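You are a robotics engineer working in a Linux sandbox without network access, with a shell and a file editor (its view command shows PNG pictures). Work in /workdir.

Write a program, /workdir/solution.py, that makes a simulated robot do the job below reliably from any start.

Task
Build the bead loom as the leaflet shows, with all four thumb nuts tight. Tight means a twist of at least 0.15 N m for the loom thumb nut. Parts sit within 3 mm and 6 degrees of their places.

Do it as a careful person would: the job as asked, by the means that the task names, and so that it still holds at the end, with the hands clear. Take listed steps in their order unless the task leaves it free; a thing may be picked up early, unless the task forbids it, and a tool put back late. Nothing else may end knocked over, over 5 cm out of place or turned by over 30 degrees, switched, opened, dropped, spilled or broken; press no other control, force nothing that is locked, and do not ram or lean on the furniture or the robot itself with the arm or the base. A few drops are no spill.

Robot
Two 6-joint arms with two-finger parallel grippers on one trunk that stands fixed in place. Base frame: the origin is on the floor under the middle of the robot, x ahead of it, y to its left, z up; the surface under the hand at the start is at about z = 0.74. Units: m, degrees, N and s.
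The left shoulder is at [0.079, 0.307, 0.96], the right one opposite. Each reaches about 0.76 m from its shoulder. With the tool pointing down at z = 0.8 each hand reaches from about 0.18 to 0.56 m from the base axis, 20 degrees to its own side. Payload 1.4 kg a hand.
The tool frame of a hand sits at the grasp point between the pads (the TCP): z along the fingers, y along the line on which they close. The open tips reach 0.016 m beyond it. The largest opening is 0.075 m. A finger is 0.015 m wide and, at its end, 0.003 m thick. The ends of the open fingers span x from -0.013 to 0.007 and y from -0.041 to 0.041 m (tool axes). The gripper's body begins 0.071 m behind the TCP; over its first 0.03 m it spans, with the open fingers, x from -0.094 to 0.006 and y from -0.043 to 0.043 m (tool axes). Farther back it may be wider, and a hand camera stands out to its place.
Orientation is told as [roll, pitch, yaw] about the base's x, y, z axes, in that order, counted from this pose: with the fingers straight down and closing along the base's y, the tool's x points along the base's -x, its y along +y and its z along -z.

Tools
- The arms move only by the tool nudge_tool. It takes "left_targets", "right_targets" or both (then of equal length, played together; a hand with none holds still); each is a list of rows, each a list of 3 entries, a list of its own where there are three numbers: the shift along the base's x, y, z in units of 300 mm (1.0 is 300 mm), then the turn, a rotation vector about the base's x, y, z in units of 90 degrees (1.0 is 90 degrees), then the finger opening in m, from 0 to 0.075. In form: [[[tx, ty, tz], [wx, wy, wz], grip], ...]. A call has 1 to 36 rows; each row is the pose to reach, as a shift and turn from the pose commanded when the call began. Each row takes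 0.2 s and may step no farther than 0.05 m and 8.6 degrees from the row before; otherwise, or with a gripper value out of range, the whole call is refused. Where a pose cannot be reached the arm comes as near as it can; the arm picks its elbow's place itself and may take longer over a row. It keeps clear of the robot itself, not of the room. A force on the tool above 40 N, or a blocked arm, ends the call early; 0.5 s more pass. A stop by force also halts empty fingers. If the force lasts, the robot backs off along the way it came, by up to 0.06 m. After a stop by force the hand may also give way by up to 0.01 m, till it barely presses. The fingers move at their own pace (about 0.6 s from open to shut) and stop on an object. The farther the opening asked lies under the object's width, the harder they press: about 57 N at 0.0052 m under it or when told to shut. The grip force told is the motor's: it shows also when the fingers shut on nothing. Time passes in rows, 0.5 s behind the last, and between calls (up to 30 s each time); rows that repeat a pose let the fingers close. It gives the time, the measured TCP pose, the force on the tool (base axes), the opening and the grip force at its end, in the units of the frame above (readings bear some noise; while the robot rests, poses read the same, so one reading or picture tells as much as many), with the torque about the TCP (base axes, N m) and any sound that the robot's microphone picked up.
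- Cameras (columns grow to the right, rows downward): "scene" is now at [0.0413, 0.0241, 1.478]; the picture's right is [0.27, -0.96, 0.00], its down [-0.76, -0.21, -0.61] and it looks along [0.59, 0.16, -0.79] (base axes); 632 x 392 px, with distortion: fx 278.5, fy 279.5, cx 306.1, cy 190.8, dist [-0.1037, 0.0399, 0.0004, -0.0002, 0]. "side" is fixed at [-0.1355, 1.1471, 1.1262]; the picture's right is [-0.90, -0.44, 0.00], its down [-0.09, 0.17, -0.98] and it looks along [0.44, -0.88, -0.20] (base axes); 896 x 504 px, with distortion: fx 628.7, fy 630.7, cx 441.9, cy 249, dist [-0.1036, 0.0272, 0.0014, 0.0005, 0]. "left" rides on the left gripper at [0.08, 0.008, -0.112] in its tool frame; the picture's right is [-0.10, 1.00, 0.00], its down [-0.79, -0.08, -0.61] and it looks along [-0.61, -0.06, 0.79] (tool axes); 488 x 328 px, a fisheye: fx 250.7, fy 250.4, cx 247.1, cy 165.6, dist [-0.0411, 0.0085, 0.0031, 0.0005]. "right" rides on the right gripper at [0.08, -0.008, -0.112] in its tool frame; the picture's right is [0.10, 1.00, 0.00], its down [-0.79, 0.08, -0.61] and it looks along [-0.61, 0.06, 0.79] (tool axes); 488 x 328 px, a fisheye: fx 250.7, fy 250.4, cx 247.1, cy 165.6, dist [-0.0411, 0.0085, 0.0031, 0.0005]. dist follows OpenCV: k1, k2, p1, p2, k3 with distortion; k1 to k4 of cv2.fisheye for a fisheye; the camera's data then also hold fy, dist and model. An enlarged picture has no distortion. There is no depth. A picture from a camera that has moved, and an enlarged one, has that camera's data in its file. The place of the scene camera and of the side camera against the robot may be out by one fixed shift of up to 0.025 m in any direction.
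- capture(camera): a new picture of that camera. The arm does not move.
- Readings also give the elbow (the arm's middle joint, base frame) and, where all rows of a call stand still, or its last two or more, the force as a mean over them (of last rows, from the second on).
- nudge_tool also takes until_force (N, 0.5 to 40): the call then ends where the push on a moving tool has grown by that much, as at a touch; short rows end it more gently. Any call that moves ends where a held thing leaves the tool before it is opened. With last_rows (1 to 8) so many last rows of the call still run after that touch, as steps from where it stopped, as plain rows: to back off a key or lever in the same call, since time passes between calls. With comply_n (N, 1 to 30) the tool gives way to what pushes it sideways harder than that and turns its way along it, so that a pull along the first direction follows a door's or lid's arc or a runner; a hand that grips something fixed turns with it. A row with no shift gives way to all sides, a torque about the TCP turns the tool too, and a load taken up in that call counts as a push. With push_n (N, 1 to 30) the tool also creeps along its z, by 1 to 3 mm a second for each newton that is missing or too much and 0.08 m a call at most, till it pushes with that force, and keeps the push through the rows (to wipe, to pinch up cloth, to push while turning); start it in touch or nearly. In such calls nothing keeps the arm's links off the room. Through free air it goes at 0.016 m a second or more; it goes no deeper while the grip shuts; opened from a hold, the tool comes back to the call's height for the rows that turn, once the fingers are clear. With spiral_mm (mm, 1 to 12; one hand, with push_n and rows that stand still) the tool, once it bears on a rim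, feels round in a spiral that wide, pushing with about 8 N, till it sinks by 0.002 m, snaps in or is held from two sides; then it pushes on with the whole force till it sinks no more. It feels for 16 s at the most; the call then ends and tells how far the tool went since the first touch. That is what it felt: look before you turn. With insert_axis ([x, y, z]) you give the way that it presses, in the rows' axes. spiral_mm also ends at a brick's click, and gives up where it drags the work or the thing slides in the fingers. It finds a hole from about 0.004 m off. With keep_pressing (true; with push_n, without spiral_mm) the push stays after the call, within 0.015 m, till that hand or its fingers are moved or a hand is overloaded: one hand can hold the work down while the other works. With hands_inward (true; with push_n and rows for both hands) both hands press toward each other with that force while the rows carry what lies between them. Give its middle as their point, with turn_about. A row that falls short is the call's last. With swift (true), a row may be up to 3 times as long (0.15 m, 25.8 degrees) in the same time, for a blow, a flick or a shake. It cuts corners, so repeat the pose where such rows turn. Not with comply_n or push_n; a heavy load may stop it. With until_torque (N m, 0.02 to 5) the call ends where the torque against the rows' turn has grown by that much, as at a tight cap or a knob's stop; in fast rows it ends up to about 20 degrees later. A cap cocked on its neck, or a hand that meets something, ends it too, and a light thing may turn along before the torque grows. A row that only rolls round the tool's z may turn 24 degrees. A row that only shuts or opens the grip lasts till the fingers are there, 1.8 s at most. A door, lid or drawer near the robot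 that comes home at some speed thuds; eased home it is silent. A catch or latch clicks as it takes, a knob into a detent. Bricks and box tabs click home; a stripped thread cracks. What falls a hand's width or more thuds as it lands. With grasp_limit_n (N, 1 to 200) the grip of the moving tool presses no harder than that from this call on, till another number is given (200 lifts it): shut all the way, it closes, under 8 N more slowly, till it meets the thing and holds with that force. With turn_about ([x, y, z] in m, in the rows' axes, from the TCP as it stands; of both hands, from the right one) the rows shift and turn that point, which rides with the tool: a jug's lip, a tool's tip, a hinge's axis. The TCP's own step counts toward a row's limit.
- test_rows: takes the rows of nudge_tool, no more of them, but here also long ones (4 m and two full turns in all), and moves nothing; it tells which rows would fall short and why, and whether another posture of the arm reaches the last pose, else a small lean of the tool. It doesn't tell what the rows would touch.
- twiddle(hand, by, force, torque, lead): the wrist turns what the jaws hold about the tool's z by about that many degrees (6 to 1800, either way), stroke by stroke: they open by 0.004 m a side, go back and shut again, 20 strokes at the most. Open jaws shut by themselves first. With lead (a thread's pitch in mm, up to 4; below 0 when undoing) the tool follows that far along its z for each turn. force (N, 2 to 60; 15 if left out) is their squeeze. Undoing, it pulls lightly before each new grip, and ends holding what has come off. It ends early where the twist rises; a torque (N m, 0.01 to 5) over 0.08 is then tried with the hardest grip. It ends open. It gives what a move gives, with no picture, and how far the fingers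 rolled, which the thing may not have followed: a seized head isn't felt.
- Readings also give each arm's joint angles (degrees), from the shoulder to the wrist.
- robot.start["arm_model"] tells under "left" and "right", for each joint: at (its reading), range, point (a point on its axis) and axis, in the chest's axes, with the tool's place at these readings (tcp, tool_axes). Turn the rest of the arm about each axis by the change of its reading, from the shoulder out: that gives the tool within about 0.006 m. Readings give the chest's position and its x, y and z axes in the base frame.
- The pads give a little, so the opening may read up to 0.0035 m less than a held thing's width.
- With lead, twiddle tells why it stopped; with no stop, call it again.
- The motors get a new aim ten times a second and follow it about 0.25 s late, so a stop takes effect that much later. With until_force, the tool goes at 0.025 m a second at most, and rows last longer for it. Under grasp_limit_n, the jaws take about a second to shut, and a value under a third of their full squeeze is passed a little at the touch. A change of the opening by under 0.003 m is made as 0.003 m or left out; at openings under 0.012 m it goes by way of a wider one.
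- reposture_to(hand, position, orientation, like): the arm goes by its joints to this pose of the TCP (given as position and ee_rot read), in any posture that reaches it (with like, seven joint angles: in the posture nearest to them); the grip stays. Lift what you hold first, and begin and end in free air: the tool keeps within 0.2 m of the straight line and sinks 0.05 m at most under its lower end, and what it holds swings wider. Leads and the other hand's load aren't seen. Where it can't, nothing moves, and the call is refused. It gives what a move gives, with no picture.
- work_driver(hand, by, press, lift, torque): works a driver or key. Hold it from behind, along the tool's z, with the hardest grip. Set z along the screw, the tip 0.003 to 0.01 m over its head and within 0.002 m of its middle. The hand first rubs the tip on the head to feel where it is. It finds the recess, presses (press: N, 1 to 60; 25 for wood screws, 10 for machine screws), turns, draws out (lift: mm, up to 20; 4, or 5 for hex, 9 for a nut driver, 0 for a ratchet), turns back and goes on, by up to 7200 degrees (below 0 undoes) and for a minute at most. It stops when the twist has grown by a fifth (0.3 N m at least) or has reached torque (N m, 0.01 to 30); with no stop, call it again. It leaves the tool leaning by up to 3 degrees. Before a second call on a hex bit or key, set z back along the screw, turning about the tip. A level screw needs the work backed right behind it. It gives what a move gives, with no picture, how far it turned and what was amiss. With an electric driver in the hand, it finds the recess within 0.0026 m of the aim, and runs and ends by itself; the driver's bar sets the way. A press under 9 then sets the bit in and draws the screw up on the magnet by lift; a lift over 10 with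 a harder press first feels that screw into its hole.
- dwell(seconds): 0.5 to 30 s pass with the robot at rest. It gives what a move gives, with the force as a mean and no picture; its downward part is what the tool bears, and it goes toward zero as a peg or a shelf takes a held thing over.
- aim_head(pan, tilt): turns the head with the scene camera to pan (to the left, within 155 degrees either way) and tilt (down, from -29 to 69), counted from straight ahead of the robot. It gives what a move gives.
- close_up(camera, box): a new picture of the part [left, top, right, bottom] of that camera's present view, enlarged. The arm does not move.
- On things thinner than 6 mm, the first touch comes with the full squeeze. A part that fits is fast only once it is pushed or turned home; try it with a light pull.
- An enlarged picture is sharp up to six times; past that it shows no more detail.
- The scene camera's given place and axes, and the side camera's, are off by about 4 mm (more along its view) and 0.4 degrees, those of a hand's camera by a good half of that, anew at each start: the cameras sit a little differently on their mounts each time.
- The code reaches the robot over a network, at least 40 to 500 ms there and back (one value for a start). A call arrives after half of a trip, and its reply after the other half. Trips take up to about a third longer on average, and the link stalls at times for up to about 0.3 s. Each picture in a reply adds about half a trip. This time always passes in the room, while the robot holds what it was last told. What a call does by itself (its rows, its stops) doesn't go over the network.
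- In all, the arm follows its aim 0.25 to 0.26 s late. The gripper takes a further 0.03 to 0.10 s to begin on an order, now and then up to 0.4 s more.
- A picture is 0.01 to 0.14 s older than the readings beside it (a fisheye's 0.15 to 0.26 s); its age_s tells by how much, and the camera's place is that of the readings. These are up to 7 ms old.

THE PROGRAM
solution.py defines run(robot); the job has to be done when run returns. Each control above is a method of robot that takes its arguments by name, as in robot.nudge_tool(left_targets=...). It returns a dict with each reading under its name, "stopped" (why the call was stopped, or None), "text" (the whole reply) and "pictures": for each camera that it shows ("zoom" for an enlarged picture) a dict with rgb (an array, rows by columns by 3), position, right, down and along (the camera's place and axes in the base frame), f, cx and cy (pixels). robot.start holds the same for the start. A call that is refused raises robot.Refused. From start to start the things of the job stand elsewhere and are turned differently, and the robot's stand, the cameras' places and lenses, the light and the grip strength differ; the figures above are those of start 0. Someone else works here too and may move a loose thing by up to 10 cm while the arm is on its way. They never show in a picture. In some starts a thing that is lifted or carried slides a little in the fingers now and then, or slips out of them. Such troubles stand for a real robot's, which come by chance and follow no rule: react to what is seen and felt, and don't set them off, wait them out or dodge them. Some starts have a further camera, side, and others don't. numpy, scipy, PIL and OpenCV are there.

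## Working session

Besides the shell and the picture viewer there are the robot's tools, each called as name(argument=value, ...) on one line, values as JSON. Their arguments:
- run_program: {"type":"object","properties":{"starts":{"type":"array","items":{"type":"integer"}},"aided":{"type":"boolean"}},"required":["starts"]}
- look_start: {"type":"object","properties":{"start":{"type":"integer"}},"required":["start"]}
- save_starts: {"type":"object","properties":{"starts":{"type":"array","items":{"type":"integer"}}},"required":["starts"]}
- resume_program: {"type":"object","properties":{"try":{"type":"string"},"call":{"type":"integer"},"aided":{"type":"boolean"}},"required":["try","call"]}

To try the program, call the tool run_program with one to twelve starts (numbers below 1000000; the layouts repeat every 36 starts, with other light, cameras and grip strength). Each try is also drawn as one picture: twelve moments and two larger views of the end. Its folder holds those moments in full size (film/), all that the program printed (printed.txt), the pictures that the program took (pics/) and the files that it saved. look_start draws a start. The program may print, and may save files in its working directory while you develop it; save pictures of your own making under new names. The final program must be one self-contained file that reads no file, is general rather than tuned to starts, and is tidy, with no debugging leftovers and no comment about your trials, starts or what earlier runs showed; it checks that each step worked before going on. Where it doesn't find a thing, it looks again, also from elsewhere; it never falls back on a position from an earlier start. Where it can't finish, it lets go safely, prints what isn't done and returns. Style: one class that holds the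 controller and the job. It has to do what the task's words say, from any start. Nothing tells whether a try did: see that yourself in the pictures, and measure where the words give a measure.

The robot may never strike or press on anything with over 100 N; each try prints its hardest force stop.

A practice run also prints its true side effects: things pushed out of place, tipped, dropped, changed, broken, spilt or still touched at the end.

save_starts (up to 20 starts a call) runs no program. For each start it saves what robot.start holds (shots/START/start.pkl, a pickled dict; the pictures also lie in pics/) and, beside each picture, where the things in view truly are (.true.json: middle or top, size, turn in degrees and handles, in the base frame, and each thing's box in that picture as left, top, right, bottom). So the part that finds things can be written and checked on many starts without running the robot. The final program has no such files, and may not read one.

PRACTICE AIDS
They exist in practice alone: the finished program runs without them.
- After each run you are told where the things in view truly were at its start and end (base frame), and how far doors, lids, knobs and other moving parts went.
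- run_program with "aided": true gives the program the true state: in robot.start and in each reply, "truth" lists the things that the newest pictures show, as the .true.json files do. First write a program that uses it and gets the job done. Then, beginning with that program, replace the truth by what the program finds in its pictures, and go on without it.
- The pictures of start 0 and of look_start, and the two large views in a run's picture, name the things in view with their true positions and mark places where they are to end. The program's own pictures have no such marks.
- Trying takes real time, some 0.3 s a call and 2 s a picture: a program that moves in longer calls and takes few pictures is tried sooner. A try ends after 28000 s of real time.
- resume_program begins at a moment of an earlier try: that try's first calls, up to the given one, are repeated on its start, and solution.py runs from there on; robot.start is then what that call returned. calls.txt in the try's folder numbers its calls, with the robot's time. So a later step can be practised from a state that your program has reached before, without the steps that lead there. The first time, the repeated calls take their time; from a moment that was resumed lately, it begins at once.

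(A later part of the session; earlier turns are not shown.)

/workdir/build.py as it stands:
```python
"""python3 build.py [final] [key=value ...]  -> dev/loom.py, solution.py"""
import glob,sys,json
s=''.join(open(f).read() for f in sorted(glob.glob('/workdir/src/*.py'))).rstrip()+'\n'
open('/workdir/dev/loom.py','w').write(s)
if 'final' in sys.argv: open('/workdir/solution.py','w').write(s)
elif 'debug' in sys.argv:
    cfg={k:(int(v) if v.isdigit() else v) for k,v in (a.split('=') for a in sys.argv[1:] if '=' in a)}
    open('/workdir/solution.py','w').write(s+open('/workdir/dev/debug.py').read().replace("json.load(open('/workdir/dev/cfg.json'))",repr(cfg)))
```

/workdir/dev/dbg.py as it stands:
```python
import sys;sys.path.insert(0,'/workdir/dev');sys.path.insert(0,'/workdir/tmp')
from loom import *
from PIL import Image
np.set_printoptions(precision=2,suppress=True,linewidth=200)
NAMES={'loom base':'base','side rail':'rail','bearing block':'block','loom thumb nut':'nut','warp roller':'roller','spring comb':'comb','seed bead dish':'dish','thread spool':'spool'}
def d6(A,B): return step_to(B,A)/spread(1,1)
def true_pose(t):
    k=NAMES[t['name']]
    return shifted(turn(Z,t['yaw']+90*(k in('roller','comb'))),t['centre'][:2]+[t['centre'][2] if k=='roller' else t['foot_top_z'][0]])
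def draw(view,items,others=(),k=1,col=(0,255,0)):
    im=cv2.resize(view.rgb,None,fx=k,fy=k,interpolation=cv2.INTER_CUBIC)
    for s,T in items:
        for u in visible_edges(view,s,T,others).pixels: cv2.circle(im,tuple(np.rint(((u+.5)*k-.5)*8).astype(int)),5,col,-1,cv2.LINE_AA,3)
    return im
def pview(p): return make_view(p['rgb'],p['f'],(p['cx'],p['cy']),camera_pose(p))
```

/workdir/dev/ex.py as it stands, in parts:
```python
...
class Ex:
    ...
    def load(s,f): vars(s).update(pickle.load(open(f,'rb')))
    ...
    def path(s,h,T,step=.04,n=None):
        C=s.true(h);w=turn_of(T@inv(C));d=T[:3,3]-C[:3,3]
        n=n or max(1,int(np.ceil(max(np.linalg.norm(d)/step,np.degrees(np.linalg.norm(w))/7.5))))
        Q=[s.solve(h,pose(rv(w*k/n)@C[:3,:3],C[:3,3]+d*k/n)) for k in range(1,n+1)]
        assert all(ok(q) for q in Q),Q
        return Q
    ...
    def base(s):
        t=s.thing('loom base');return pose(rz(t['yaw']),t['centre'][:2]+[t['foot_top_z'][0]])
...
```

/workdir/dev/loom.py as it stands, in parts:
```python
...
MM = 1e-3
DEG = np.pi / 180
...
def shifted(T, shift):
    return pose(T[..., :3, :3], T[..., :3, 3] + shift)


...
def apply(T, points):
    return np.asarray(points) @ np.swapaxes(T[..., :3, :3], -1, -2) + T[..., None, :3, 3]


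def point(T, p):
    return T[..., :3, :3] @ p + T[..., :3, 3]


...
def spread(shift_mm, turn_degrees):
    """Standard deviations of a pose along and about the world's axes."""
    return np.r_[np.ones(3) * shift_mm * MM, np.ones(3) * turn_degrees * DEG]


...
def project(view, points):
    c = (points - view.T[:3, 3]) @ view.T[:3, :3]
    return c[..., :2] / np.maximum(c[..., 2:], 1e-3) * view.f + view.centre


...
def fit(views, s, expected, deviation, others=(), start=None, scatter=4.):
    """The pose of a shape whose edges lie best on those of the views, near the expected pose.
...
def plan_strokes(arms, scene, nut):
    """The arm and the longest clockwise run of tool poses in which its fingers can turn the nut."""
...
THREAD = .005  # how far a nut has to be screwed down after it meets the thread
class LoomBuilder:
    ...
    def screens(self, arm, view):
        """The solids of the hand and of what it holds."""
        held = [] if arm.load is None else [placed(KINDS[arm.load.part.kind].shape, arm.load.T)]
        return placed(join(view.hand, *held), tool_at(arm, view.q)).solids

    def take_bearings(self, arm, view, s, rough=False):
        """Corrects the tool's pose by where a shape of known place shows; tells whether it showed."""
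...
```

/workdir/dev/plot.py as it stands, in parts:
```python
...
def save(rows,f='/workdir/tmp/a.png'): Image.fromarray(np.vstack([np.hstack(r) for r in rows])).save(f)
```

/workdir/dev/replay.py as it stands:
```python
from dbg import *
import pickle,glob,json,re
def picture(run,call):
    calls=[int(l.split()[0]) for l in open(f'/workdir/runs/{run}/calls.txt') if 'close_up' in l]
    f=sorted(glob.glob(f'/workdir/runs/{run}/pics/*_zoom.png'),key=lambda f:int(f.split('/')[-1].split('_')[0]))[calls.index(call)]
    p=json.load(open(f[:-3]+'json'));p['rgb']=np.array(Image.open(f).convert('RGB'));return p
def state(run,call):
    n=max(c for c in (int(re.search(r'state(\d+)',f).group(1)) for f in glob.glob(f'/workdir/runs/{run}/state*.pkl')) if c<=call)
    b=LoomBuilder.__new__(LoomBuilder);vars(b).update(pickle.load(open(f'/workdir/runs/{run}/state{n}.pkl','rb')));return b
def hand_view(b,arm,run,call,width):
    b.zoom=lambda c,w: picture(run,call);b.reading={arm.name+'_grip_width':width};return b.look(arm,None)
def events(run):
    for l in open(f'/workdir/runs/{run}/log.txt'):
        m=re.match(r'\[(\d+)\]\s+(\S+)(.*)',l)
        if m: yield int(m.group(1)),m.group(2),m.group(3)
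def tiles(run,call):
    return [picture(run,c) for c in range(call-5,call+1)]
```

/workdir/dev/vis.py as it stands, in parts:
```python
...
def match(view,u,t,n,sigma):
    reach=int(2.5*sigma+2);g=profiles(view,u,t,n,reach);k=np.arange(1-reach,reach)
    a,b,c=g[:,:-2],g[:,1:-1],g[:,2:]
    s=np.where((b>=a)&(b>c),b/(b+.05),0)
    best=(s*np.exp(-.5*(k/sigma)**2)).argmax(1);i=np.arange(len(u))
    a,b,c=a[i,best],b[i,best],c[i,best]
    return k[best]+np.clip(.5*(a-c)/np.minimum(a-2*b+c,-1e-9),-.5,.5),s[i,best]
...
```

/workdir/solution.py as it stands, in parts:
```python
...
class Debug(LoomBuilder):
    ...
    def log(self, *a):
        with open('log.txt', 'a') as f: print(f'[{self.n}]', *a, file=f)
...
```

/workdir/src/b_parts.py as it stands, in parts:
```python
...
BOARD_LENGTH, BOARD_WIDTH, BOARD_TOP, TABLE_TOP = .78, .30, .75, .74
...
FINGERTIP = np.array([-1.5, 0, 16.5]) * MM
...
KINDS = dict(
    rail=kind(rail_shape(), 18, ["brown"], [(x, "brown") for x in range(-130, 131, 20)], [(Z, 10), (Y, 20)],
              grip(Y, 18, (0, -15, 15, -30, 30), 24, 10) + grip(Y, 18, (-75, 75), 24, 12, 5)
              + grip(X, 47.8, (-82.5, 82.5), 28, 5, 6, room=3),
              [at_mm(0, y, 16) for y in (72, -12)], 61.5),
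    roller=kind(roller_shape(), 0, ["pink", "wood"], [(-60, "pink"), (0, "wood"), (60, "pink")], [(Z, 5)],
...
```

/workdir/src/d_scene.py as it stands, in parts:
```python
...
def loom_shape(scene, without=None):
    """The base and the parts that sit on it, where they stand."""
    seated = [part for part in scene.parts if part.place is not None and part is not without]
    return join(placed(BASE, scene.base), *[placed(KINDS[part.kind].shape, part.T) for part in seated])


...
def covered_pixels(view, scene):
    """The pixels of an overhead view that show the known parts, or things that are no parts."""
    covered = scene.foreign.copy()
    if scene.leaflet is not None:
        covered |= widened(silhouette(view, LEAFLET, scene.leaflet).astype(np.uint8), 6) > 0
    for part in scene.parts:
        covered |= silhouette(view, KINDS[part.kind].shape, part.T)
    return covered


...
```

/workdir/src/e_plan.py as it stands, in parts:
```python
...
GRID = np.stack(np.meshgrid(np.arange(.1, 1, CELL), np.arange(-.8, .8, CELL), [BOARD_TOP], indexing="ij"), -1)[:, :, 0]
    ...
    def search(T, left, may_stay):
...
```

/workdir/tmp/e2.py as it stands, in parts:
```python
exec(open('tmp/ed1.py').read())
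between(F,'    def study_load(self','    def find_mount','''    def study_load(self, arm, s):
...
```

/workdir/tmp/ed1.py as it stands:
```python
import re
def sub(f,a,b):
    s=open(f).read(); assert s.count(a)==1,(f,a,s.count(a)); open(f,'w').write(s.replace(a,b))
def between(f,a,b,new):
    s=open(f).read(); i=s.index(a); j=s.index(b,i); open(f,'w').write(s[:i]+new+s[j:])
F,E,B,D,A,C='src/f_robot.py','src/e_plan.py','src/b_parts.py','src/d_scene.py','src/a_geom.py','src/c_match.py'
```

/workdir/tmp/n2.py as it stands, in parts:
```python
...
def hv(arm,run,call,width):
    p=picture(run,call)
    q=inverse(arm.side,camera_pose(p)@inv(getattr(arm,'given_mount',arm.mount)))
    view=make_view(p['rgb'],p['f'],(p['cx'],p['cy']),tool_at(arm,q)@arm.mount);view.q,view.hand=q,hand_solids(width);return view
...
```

View /workdir/tmp/o.png

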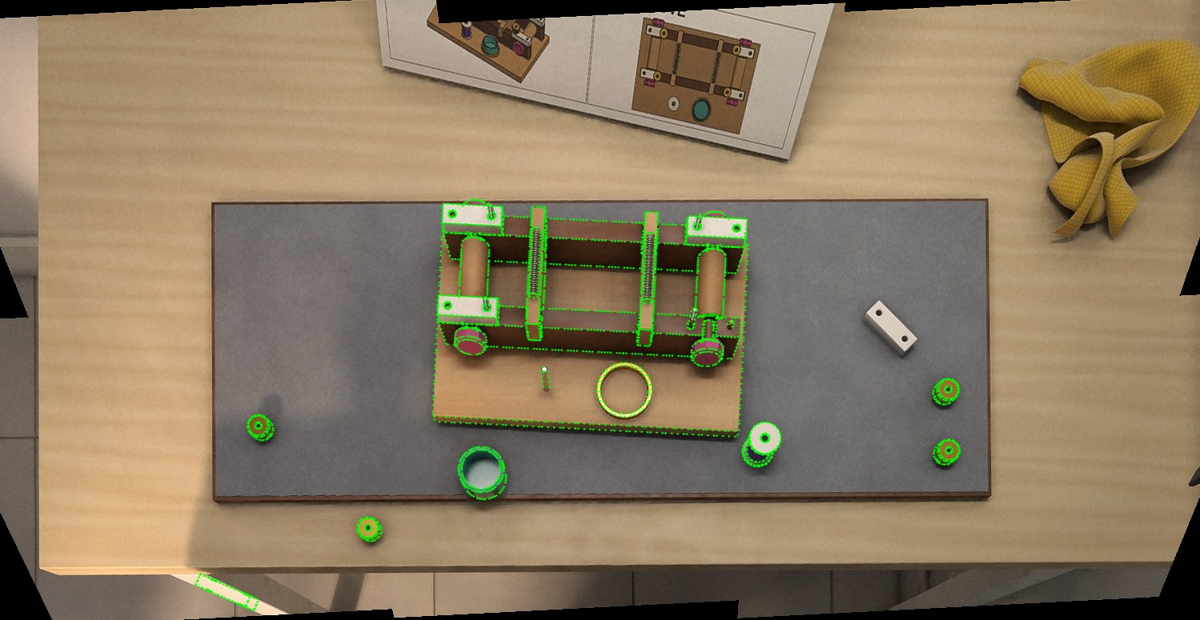

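```bash
cd /workdir; export OMP_NUM_THREADS=1 OPENBLAS_NUM_THREADS=1; cat > tmp/q8.py <<'EOF'
import sys;sys.path.insert(0,'dev')
from replay import *
ims=[]
for run in sorted(d[5:] for t in ('029','032') for d in glob.glob(f'runs/{t}_start*')):
    cs=sorted(int(re.search(r'state(\d+)',f).group(1)) for f in glob.glob(f'runs/{run}/state*.pkl'))
    S=pickle.load(open(f'runs/{run}/state{cs[0]}.pkl','rb'))['scene']
    cols=np.abs(GRID[0,:,1]-S.board[1,3])<.4
    fr=S.table[:,cols].mean(1);xs=GRID[:,0,0];rim=S.board[0,3]-.15
    i=np.flatnonzero((fr>.6)&(xs<rim))
    print(run,'rim',round(rim*1000),'edge',round((rim-xs[i].min())*1000) if len(i) else None,'yaw',round(np.degrees(np.arctan2(S.board[1,0],S.board[0,0]))+90,1),'lowest merits',np.sort([p.merit for p in S.parts])[:3].round(2),'nearest',round(1000*(rim-min(p.T[0,3] for p in S.parts))))
    ims.append(cv2.resize(S.table[::-1,::-1].astype(np.uint8)*255,(300,169),interpolation=cv2.INTER_AREA))
Image.fromarray(np.vstack([np.hstack(ims[i:i+4]) for i in range(0,20,4)])).save('tmp/o.png')
EOF
python3 tmp/q8.py; grep -n "def free_room" -A16 src/e_plan.py
```

```text
029_start10 rim 401 edge 111 yaw -0.4 lowest merits [0.84 0.9  0.92] nearest 2
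029_start11 rim 402 edge 80 yaw -0.0 lowest merits [0.84 0.88 0.89] nearest 33
029_start12 rim 402 edge 76 yaw 0.3 lowest merits [0.86 0.88 0.9 ] nearest 28
029_start14 rim 417 edge 79 yaw 0.2 lowest merits [0.78 0.89 0.92] nearest 28
029_start15 rim 426 edge 80 yaw -0.5 lowest merits [0.84 0.89 0.9 ] nearest -3
029_start17 rim 312 edge 80 yaw -0.6 lowest merits [0.83 0.87 0.87] nearest 37
029_start18 rim 421 edge 91 yaw 0.2 lowest merits [0.7  0.79 0.84] nearest 12
029_start19 rim 320 edge 76 yaw -0.0 lowest merits [0.76 0.84 0.86] nearest 28
032_start20 rim 294 edge 102 yaw 0.4 lowest merits [0.79 0.82 0.83] nearest 97
032_start21 rim 293 edge 71 yaw -0.0 lowest merits [0.88 0.88 0.91] nearest 26
032_start22 rim 303 edge 71 yaw -0.4 lowest merits [0.84 0.86 0.87] nearest 27
032_start23 rim 429 edge 81 yaw -0.2 lowest merits [0.86 0.87 0.89] nearest 19
032_start24 rim 386 edge 74 yaw -0.4 lowest merits [0.88 0.9  0.9 ] nearest 19
032_start25 rim 403 edge 79 yaw 0.1 lowest merits [0.78 0.85 0.89] nearest 29
032_start39 rim 358 edge 72 yaw -0.3 lowest merits [0.67 0.82 0.84] nearest 17
032_start41 rim 418 edge 80 yaw -0.1 lowest merits [0.84 0.85 0.92] nearest 33
032_start45 rim 353 edge 113 yaw 0.3 lowest merits [0.81 0.83 0.89] nearest 29
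032_start47 rim 419 edge 81 yaw -0.0 lowest merits [0.85 0.92 0.92] nearest 32
032_start50 rim 429 edge 81 yaw -0.2 lowest merits [0.86 0.88 0.88] nearest 27
032_start51 rim 419 edge 81 yaw 0.2 lowest merits [0.81 0.89 0.89] nearest 2
242:def free_room(scene, around, keep_clear):
243-    """How far each cell is from anything but bare board, or anything but bare table beside the board."""
244-    local = np.abs(apply(inv(scene.board), GRID.reshape(-1, 3))).reshape(GRID.shape)
245-    beside = scene.table & (local[..., 0] < BOARD_LENGTH / 2 + .11) & (local[..., 1] < BOARD_WIDTH / 2 + .02)
246-    levels = (np.abs(around.heights - BOARD_TOP) < 1e-4, beside & (around.heights < TABLE_TOP + 1e-4))
247-    return sum(cv2.distanceTransform((level & ~keep_clear).astype(np.uint8), cv2.DIST_L2, 3) for level in levels) * CELL
248-
249-
250-def set_downs(arm, k, picks, rest, around, room, most):
251-    """The best few moves that leave the part in that rest on a free spot, unlike each other."""
252-    g = k.grasps
253-    ways = sorted(((picks.costs[i] + g.costs[i] + cost, i, T) for i in np.flatnonzero(np.isfinite(picks.costs))
254-                   for T, cost in set_down_attitudes(k, rest, i)), key=lambda way: way[0])[:6]
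255-    spots = np.dstack([GRID[..., :2], around.heights])[::10, ::10][room[::10, ::10] > .016]
256-    out = norm((spots - shoulder(arm.side))[:, :2], axis=1)
257-    spots, out = spots[(out > .25) & (out < .56)], out[(out > .25) & (out < .56)]
258-    yaws, options = turn(Z, np.arange(0, 360, 15)), []
```

View /workdir/tmp/o.png

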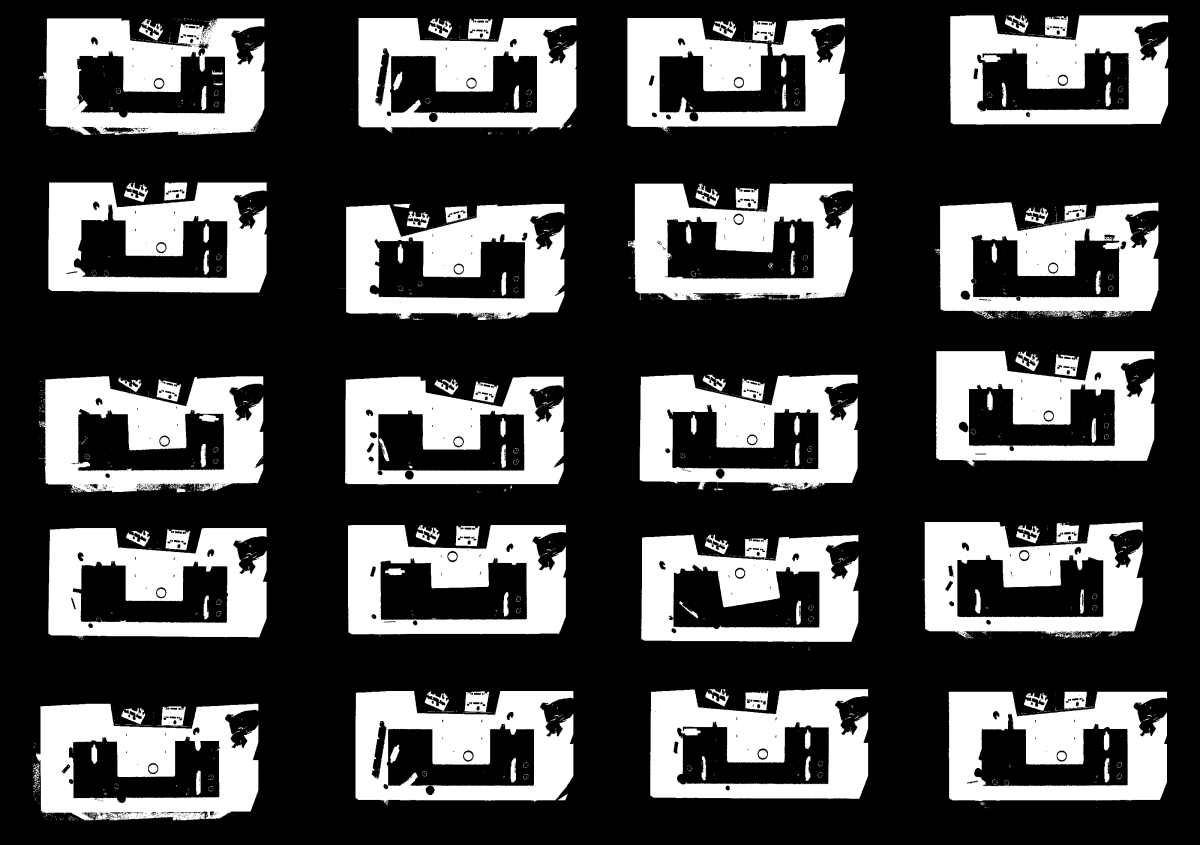

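```bash
cd /workdir; export OMP_NUM_THREADS=1 OPENBLAS_NUM_THREADS=1; cat > tmp/e3.py <<'EOF'
exec(open('tmp/ed1.py').read())
sub(D,'''    covered = scene.foreign.copy()
''','''    covered, table_edge = scene.foreign.copy(), scene.board[:3, 3] - (BOARD_WIDTH / 2 + .07) * X
    covered[int(project(view, table_edge)[1]):] = True
''')
EOF
python3 tmp/e3.py; python3 build.py; cat > tmp/q9.py <<'EOF'
import sys;sys.path.insert(0,'dev')
from replay import *
import collections
R=[]
for run in sorted(d[5:] for t in ('032',) for d in glob.glob(f'runs/{t}_start*')):
    cur=None
    for c,w,rest in events(run):
        if w=='CARRY':
            m=re.match(r' (\w+) \[.*?\] -> (\d) (\w+) cost (\S+) tilt (\d+) grasp \[(.*?)\] q \[.*?\] \[(.*?)\]',rest);cur=None
            if m: cur=Record(run=run[9:],c=c,kind=m[1],place=m[2],arm=m[3],tilt=int(m[5]),g=np.array(m[6].split(),float),q=np.array(m[7].split(),float),n=0,w=0,bad=0);R.append(cur)
        if cur is None: continue
        if w=='shut': cur.w=float(rest.strip(' []'))
        if w=='dip': cur.n+=1
        if w=='sits' and 'False' in rest: cur.bad+=1
        if w in('SURVEY',): cur=None
R=[r for r in R if r.n]
for k in KINDS: print(k,np.bincount([r.n for r in R if r.kind==k]))
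for r in R:
    if r.kind=='block': r.cls=('long' if r.w>.04 else 'end' if abs(r.g[0])>14 else 'mid')
for cls in ('long','end','mid'): print(cls,sorted(r.n for r in R if r.kind=='block' and r.cls==cls))
for r in R:
    if r.n>4: print(r.run,r.c,r.kind,r.place,r.arm,'tilt',r.tilt,r.g.round(),r.w,'q',r.q,'dips',r.n,'bad',r.bad)
EOF
python3 tmp/q9.py | cut -c1-200
```

```text
rail [ 0 19  1  2  0  1  0  1  0  0  0  0  0  0  0  0  1]
roller [ 0 18  6]
comb [ 0 23  1]
block [ 0 36  5  2  0  2  1  0  0  0  0  0  1  0  0  0  2]
nut [ 0 37  6  2  0  2  0  1]
dish [ 0 11  0  0  0  0  0  0  0  0  0  0  0  0  0  0  1]
spool [0 7 3 1]
long [1, 1, 1, 1, 1, 3, 5, 5, 6]
end [1, 1, 1, 1, 1, 1, 1, 1, 2, 2, 3, 12, 16, 16]
mid [1, 1, 1, 1, 1, 1, 1, 1, 1, 1, 1, 1, 1, 1, 1, 1, 1, 1, 1, 1, 1, 1, 1, 2, 2, 2]
22 454 nut 1 right tilt 15 [-4.  0. 19.] 0.0195 q [ 26.  55.  57.  59. -10. -41.] dips 5 bad 0
23 502 nut 0 left tilt 5 [-1.  0. 20.] 0.0194 q [-17.  53.  62.  64.  -6.  96.] dips 7 bad 0
24 102 rail 0 left tilt 29 [-4.  0. 29.] 0.0175 q [-29.  61.  55.  46. -25. -57.] dips 5 bad 0
25 329 block 3 left tilt 25 [-24.   0.  18.] 0.0171 q [-16.  41.  85.  42. -26. -72.] dips 16 bad 0
25 484 block 1 left tilt 30 [-18.   0.  20.] 0.0171 q [-19.  25. 112.  28. -30. -68.] dips 12 bad 0
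25 753 nut 0 right tilt 0 [-2.  0. 20.] 0.0195 q [31. 46. 73. 60.  0.  0.] dips 5 bad 0
39 266 block 0 right tilt 20 [-23.   0.  19.] 0.0174 q [ 25.  27. 107.  35.  18.  63.] dips 16 bad 0
39 790 dish 0 left tilt 20 [-6.  0. 23.] 0.0429 q [-29.  61.  57.  45.   5.  13.] dips 16 bad 7
41 430 block 1 right tilt 45 [ 0. 11. 18.] 0.0527 q [ 58.  47.  82.  24. -39. -54.] dips 5 bad 0
45 144 rail 1 right tilt 10 [-3.  0. 30.] 0.0173 q [41. 58. 59. 58.  7. 48.] dips 16 bad 0
45 425 block 1 right tilt 15 [ 0. -5. -8.] 0.053 q [ 24.  53.  62.  53.  -7. -24.] dips 6 bad 5
47 171 rail 1 left tilt 15 [-3.  0. 30.] 0.0176 q [-40.  52.  70.  46. -11. -46.] dips 7 bad 0
47 424 block 3 right tilt 25 [ 0.  8. 18.] 0.0528 q [ 27.  25. 113.  18. -10. -23.] dips 5 bad 0
```

```bash
cd /workdir; export OMP_NUM_THREADS=1 OPENBLAS_NUM_THREADS=1; cat > tmp/q10.py <<'EOF'
import sys;sys.path.insert(0,'dev')
from replay import *
R=[];k=KINDS['block']
for run in sorted(d[5:] for t in ('027','028','029','032',) for d in glob.glob(f'runs/{t}_start*')):
    cur=None
    if not glob.glob(f'runs/{run}/log.txt'): continue
    for c,w,rest in events(run):
        if w=='CARRY':
            m=re.match(r' (block) \[.*?\] -> (\d) (\w+) cost (\S+) tilt (\d+) grasp \[(.*?)\] q \[.*?\] \[(.*?)\]',rest);cur=None
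            if m: cur=Record(run=run[1:].replace('_start','/'),c=c,place=m[2],arm=m[3],cost=m[4],tilt=int(m[5]),g=np.array(m[6].split(),float),n=0,w=0,bad=0,held=None);R.append(cur)
        if cur is None: continue
        if w=='shut': cur.w=float(rest.strip(' []'))
        if w=='held' and cur.held is None: cur.held=rest[:75]
        if w=='dip': cur.n+=1
        if w in('SURVEY',): cur=None
L=[]
for r in R:
    if not r.n or r.w>.04: continue
    i=(norm(k.grasps.tools[:,:3,3]-r.g/1000,axis=1)+np.abs(k.grasps.widths-r.w)).argmin();T=k.grasps.tools[i]
    tip=point(T,FINGERTIP);along=(point(inv(T),k.middle)-FINGERTIP)*1000
    L.append((along[0],r))
for a,r in sorted(L,key=lambda x:x[0]):
    if abs(a)>5 or r.n>2: print(r.run,r.c,'mid x',round(a),'tilt',r.tilt,'cost',r.cost,'dips',r.n,r.held)
print(len(L))
EOF
python3 tmp/q10.py | cut -c1-200
```

```text
32/22 307 mid x -16 tilt 15 cost 0.6 dips 1  s0.50 n57 [-2.3 -0.2 -0.1  0.1  0.9  0.3]
32/47 397 mid x -16 tilt 15 cost 0.7 dips 1  s0.52 n60 [-0.3 -0.1 -0.1  0.   0.5  0.2]
29/10 320 mid x -16 tilt 20 cost 0.8 dips 2  s0.55 n62 [-0.7 -0.1 -0.4  0.1  0.1  0.1]
32/39 266 mid x -16 tilt 20 cost 0.9 dips 16  s0.53 n62 [-1.9  0.1 -0.3 -0.1  0.2 -0.2]
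32/22 333 mid x -15 tilt 21 cost 1.0 dips 1  s0.52 n62 [-0.7  0.  -0.   0.   0.2 -0.2]
29/10 375 mid x -15 tilt 25 cost 1.4 dips 8  s0.46 n59 [-3.  -0.1 -0.7  0.   0.1  0. ] s0.47 n59 [-0.  -0.1 -0.1  0.   
29/17 330 mid x -15 tilt 20 cost 1.4 dips 1  s0.54 n60 [ 1.1  0.1  0.1 -0.1 -2.   0. ]
32/24 391 mid x -15 tilt 25 cost 1.0 dips 1  s0.53 n55 [-2.1 -0.  -0.4  0.   0.8  0. ]
32/25 329 mid x -15 tilt 25 cost 1.3 dips 16  s0.48 n55 [-4.  -0.2 -0.6  0.1  0.2  0.2] s0.49 n54 [-0.4 -0.1  0.2  0.1  
32/41 370 mid x -15 tilt 25 cost 1.1 dips 1  s0.54 n56 [-1.2 -0.1 -0.4  0.1  0.4  0.1]
29/14 391 mid x -15 tilt 30 cost 2.2 dips 2  s0.41 n48 [-1.8 -0.2 -0.1  0.1  0.2  0.2]
29/18 330 mid x -15 tilt 30 cost 1.8 dips 1  s0.45 n54 [-2.6 -0.  -0.4 -0.1  0.8 -0.1]
32/50 325 mid x -15 tilt 30 cost 2.0 dips 1  s0.32 n58 [-0.3 -0.  -0.1  0.  -1.5  0.1]
32/41 396 mid x -14 tilt 35 cost 2.2 dips 2  s0.39 n52 [-0.1 -0.   0.2  0.   0.4  0.1]
32/23 384 mid x -14 tilt 35 cost 2.7 dips 1  s0.42 n53 [-1.6 -0.1 -0.3  0.2  0.8  0.2]
32/21 307 mid x -8 tilt 9 cost 0.4 dips 1  s0.55 n74 [ 0.  -0.2  0.7  0.1  1.4 -0.2]
32/41 338 mid x -8 tilt 10 cost 0.4 dips 2  s0.51 n73 [-0.3  0.1 -0.3 -0.   0.3 -0.1]
32/24 309 mid x -8 tilt 4 cost 0.4 dips 2  s0.55 n72 [ 0.4  0.1  0.3 -0.   0.7  0. ]
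29/12 322 mid x -8 tilt 15 cost 0.5 dips 3  s0.50 n74 [-1.3 -0.1 -0.4  0.   0.3 -0. ]
29/17 259 mid x -8 tilt 15 cost 0.4 dips 4  s0.49 n72 [-1.5  0.1 -0.1  0.   0.6  0.3]
32/20 251 mid x -8 tilt 15 cost 0.4 dips 1  s0.53 n74 [-1.2 -0.1  0.1 -0.   0.6 -0.1]
32/23 323 mid x -8 tilt 15 cost 0.4 dips 1  s0.56 n72 [-1.9 -0.  -0.7  0.1  0.6  0.2]
32/24 365 mid x -8 tilt 15 cost 0.4 dips 1  s0.53 n70 [-1.1  0.1 -0.2 -0.1  0.8 -0.1]
29/11 386 mid x -8 tilt 20 cost 0.6 dips 1  s0.53 n69 [-3.6 -0.  -1.  -0.  -0.4 -0.3] s0.54 n70 [ 0.   0.  -0.2  0.   
29/14 355 mid x -8 tilt 20 cost 0.6 dips 4  s0.56 n71 [ 0.   0.2  0.5 -0.1  0.2  0. ]
29/18 301 mid x -8 tilt 20 cost 1.0 dips 1  s0.55 n71 [-2.   0.  -0.   0.   0.  -0.1]
32/20 276 mid x -8 tilt 20 cost 0.7 dips 2  s0.49 n73 [ 1.2  0.3  0.7 -0.   0.6  0.3]
32/23 347 mid x -8 tilt 20 cost 0.7 dips 3  s0.56 n74 [-1.4 -0.2  0.1  0.1  0.6  0.1]
32/50 301 mid x -8 tilt 20 cost 0.6 dips 1  s0.48 n71 [-2.2  0.1  0.  -0.   0.6 -0. ]
29/12 359 mid x -7 tilt 25 cost 1.1 dips 1  s0.55 n71 [-1.2  0.2  0.3 -0.1  0.2 -0.1]
32/25 484 mid x -7 tilt 30 cost 2.8 dips 12  s0.51 n68 [-2.3  0.1 -0.1  0.   0.3  0.1]
29/11 316 mid x 0 tilt 10 cost 0.2 dips 3  s0.54 n78 [-1.  -0.2 -0.9  0.1 -0.7 -0. ]
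29/19 277 mid x 0 tilt 0 cost 0.2 dips 3  s0.54 n83 [ 0.4  0.  -0.2 -0.  -0.4  0.2]
29/14 292 mid x 8 tilt 15 cost 0.6 dips 1  s0.61 n86 [ 0.8 -0.1  0.1  0.  -0.2 -0. ]
32/50 276 mid x 8 tilt 15 cost 0.6 dips 1  s0.55 n84 [-2.3 -0.  -1.2  0.  -0.6  0.1]
63
```

```bash
cd /workdir; export OMP_NUM_THREADS=1 OPENBLAS_NUM_THREADS=1; sed -n 196,242p src/e_plan.py; cat > tmp/lint.py <<'EOF'
import ast,re,collections
s=open('dev/loom.py').read();t=ast.parse(s)
used=collections.Counter(n.id for n in ast.walk(t) if isinstance(n,ast.Name) and isinstance(n.ctx,ast.Load))
attrs=collections.Counter(n.attr for n in ast.walk(t) if isinstance(n,ast.Attribute))
for n in t.body:
    names=[]
    if isinstance(n,(ast.Import,ast.ImportFrom)): names=[a.asname or a.name for a in n.names]
    if isinstance(n,ast.FunctionDef): names=[n.name]
    if isinstance(n,ast.Assign): names=[x.id for g in n.targets for x in ast.walk(g) if isinstance(x,ast.Name)]
    for x in names:
        if not used[x]: print('unused',x)
    if isinstance(n,ast.ClassDef):
        for f in n.body:
            if isinstance(f,ast.FunctionDef) and not attrs[f.name] and f.name!='__init__': print('unused method',f.name)
top={n.name for n in t.body if isinstance(n,ast.FunctionDef)}
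for f in ast.walk(t):
    if isinstance(f,ast.FunctionDef):
        st={n.id for n in ast.walk(f) if isinstance(n,ast.Name) and isinstance(n.ctx,ast.Store)}|{a.arg for a in f.args.args}
        ld={n.id for n in ast.walk(f) if isinstance(n,ast.Name) and isinstance(n.ctx,ast.Load)}
        if st-ld-{'_','self'}: print(f.name,'unused local',st-ld-{'_','self'})
        if st&top: print(f.name,'shadows',st&top)
L=s.split('\n');print(len(L),'lines; >120:',sum(len(l)>120 for l in L))
for i,l in enumerate(L):
    if len(l)>120: print(i+1,len(l),l.strip()[:130])
EOF
python3 tmp/lint.py
```

```text
def rough_picks(arm, scene, k, T, around, picks):
    """Adds grasps that meet a small part askew, so that it has to turn into line as the fingers close."""
    middle, across_part = point(T, k.middle), np.flatnonzero(k.grasps.widths < .03)
    for yaw in (0, -15, 15, -30, 30) if k.round_about is not Z else (0,):
        for roll in (0, -15, 15, -30, 30):
            nudge = turn(Z, yaw) @ turn(T[:3, 0] if k.round_about is not Z else unit(np.cross(T[:3, 2] + MM, Z)), roll)
            turned = shifted(nudge @ shifted(T, -middle), middle)
            other = best_grasps(arm, k, turned, around, lambda tools: way_out(tools, .02), ((1.2, 0), (.85, .5)),
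                                across_part if abs(yaw) > 20 or roll else None)
            costs = other.costs + 1 + (yaw / 20) ** 2 + (roll / 18) ** 2
            better = costs < picks.costs
            picks.costs[better], picks.poses[better] = costs[better], other.poses[better]
            picks.openings[better] = other.openings[better]


def place_options(arm, scene, k, place, around):
    """The grasps with which a part can be put in that place. A strong slant blurs what the camera sees of it."""
    lift = scene.base[:3, 2] * (k.entry + .006)
    seats = best_grasps(arm, k, scene.base @ k.places[place], around, lambda tools: [tools, shifted(tools, lift)], ((.6, 0),))
    seats.costs += (angle((seats.poses @ k.grasps.tools)[:, :3, 2], -Z) / 38) ** 4
    return seats


def set_down_attitudes(k, rest, i):
    """Poses in which grasp i can leave the part in that rest at height zero, each with a cost."""
    up, tolerance = rest
    G, seen = k.grasps.tools[i], set()
    for u in k.same[:, :3, :3] @ up:
        key = tuple(np.round(u @ G[:3, :3], 2))
        if abs(key[1]) < .1 and key[2] < -.1 and key not in seen:
            seen.add(key)
            for lean in np.unique(-np.sign(key[0]) * tolerance * np.array([0, .5, 1])):
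                T = aligning(u, Z) @ turn(G[:3, 1], lean)
                T = shifted(T, -point(T, k.middle) * [1, 1, 0] - Z * apply(T, k.shape.edges[:, :3])[:, 2].min())
                if apply(T @ G, hand_points(k.grasps.widths[i]))[:, 2].min() > 1.2 * MM:
                    yield T, abs(lean) / 20 + .6 * (angle((T @ G)[:3, 2], -Z) / 45) ** 2


def righted(k, T, up):
    """The pose in which a part comes to rest when it is let go at a slight lean."""
    ups, points = (T @ k.same)[:, :3, :3] @ up, apply(T, k.shape.edges[:, :3])
    foot = points[points[:, 2].argmin()]
    return shifted(aligning(ups[ups[:, 2].argmax()], Z) @ shifted(T, -foot), foot)


def free_room(scene, around, keep_clear):
visible_edges shadows {'inside', 'run'}
edge_strength shadows {'across'}
shares shadows {'apart'}
edge_maps shadows {'across'}
way_out shadows {'raised'}
pose_costs shadows {'apart'}
rough_picks unused local {'scene'}
plan_strokes shadows {'run'}
2024 lines; >120: 15
304 121 rows += [(T, width, room, cost + extra) for T in tools[holds & ~inside(outline, apply(tools, hand)).any(-1)]]
644 123 trials = [shifted(guess, Z * dz) @ turn(Z, yaw) for dz in np.arange(-30, 31, 6) * MM for yaw in np.arange(-6, 6.1, .5)]
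747 125 seeds.append((unproject(view, (np.array([column, row]) + .5) * cell, BOARD_TOP + k.middle[2]), heading[row, column]))
932 121 loom = refit(view, placed(loom_shape(scene), inv(scene.base)), scene.base, spread((4, 4, .7), (.7, 1.5, 2)), 45, 300)
973 123 result = identify(view, scene, k, middle, yaw, others, 20, lambda T: colour_overlap(view, k, T, mask, covered))
1182 122 costs = least[j] + way_crowding(around, [tools[turns[j] * len(among) + j] for tools in way[:2]], openings)
1185 121 best.costs[i], best.poses[i], best.openings[i] = costs[better], poses[turns[j][better]], openings[better]
1219 126 seats = best_grasps(arm, k, scene.base @ k.places[place], around, lambda tools: [tools, shifted(tools, lift)], ((.6, 0),))
1276 124 if all(norm(step_to(goal @ g.tools[i], other.goal @ g.tools[other.grasp]) / spread(90, 40)) > 1 for other in moves):
1307 124 ways = [move for arm in arms for move in set_downs(arm, k, picks[arm.name], k.rests[rest], around, room, 3)]
1369 121 later = Record(**{**vars(scene), "base": shift.goal, "parts": [p for p in scene.parts if p is not part]})
1532 121 targets[arm.name + "_targets"] = [[(step[:3] / .3).tolist(), (step[3:] / DEG / 90).tolist(), arm.opening]
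1600 124 self.call("nudge_tool", **{arm.name + "_targets": [[[0, 0, 0], [0, 0, 0], arm.opening]] for arm in arms}, **options)
1730 131 for x, out, yaw, lean in ((.57, .14, -80, 25), (.44, .14, -80, 0), (.55, .3, 80, 20), (.3, .2, -60, 0), (.36, .34, 60, 0)):
1929 121 moves = [(part, plan_move(self.arms, scene, part, places, loom_zone(scene.base), detours)) for part in parts]
```

```bash
cd /workdir; export OMP_NUM_THREADS=1 OPENBLAS_NUM_THREADS=1; cat > tmp/q11.py <<'EOF'
import sys;sys.path.insert(0,'dev');sys.path.insert(0,'tmp')
from replay import *
from n2 import hv
k=KINDS['nut'];ims=[]
def val(view,T):
    eye = point(inv(T), view.T[:3, 3])
    around = np.arctan2(eye[1], eye[0]) + np.linspace(-60, 60, 17) * DEG
    face = np.arange(5.3, 8.3, .25)[:, None, None] * np.c_[np.cos(around), np.sin(around), 0 * around] + 14 * Z
    tone = cv2.remap(view.tone, project(view, apply(T, face * MM)).astype(np.float32), None, cv2.INTER_LINEAR)
    return np.median(norm(np.ptp(tone - np.linspace(tone[0], tone[-1], len(tone)), axis=0), axis=-1))
for run in ('032_start50','032_start20','032_start41','032_start45'):
    ev=list(events(run));n=0
    for j,(c,w,rest) in enumerate(ev):
        if w!='TIGHTEN': continue
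        n+=1
        if n>7: break
        end=next(i for i in range(j+1,len(ev)) if ev[i][1] in('SURVEY','SETBACK'))
        last=[e for e in ev[j:end] if e[1]=='world'][-1][0]
        b=state(run,c);nut=[p for p in b.scene.parts if p.kind=='nut' and p.place==int(rest)][0]
        arm,tools=plan_strokes(b.arms,b.scene,nut);arm.drift=np.eye(4)
        v=hv(arm,run,last,.032);ok=b.take_bearings(arm,v,loom_shape(b.scene,nut))
        seat=b.scene.base@k.places[nut.place]
        f=max((fit([v],k.shape,T,spread((.5,.5,3),.5),b.screens(arm,v)) for T in (seat,shifted(seat,THREAD*Z))),key=lambda r:r.gain)
        print(run,last,ok,ev[end][1],f'{f.score:.2f} dz {(f.T[2,3]-seat[2,3])*1000:.1f} collar {val(v,f.T):.2f}')
        u=project(v,point(f.T,k.middle)).astype(int);ims.append(cv2.resize(cv2.getRectSubPix(v.rgb,(70,70),u.astype(float).tolist()),(140,140)))
ims+=[0*ims[0]]*(-len(ims)%7)
Image.fromarray(np.vstack([np.hstack(ims[i:i+7]) for i in range(0,len(ims),7)])).save('tmp/o.png')
EOF
python3 tmp/q11.py | cut -c1-200
```

```text
032_start50 442 True SURVEY 0.49 dz -0.1 collar 0.02
032_start50 546 True SURVEY 0.51 dz -1.0 collar 0.01
032_start50 662 True SURVEY 0.46 dz 0.3 collar 0.02
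032_start50 798 True SETBACK 0.50 dz -4.2 collar 0.38
032_start50 895 True SETBACK 0.52 dz -3.7 collar 0.33
032_start50 992 True SETBACK 0.53 dz -3.5 collar 0.39
032_start50 1089 True SETBACK 0.54 dz -3.6 collar 0.36
032_start20 471 True SURVEY 0.44 dz -0.5 collar 0.02
032_start20 586 True SURVEY 0.53 dz -0.1 collar 0.02
032_start20 689 True SURVEY 0.55 dz -0.1 collar 0.02
032_start20 788 True SURVEY 0.49 dz 0.0 collar 0.03
032_start41 568 True SURVEY 0.54 dz -0.1 collar 0.02
032_start41 670 True SURVEY 0.48 dz -0.2 collar 0.04
032_start41 765 True SURVEY 0.59 dz 0.6 collar 0.02
032_start41 913 True SURVEY 0.50 dz 0.1 collar 0.05
032_start45 649 True SURVEY 0.52 dz -1.0 collar 0.03
032_start45 769 True SURVEY 0.41 dz -0.2 collar 0.02
032_start45 868 True SURVEY 0.56 dz 0.3 collar 0.01
032_start45 970 True SURVEY 0.52 dz -0.7 collar 0.04
```

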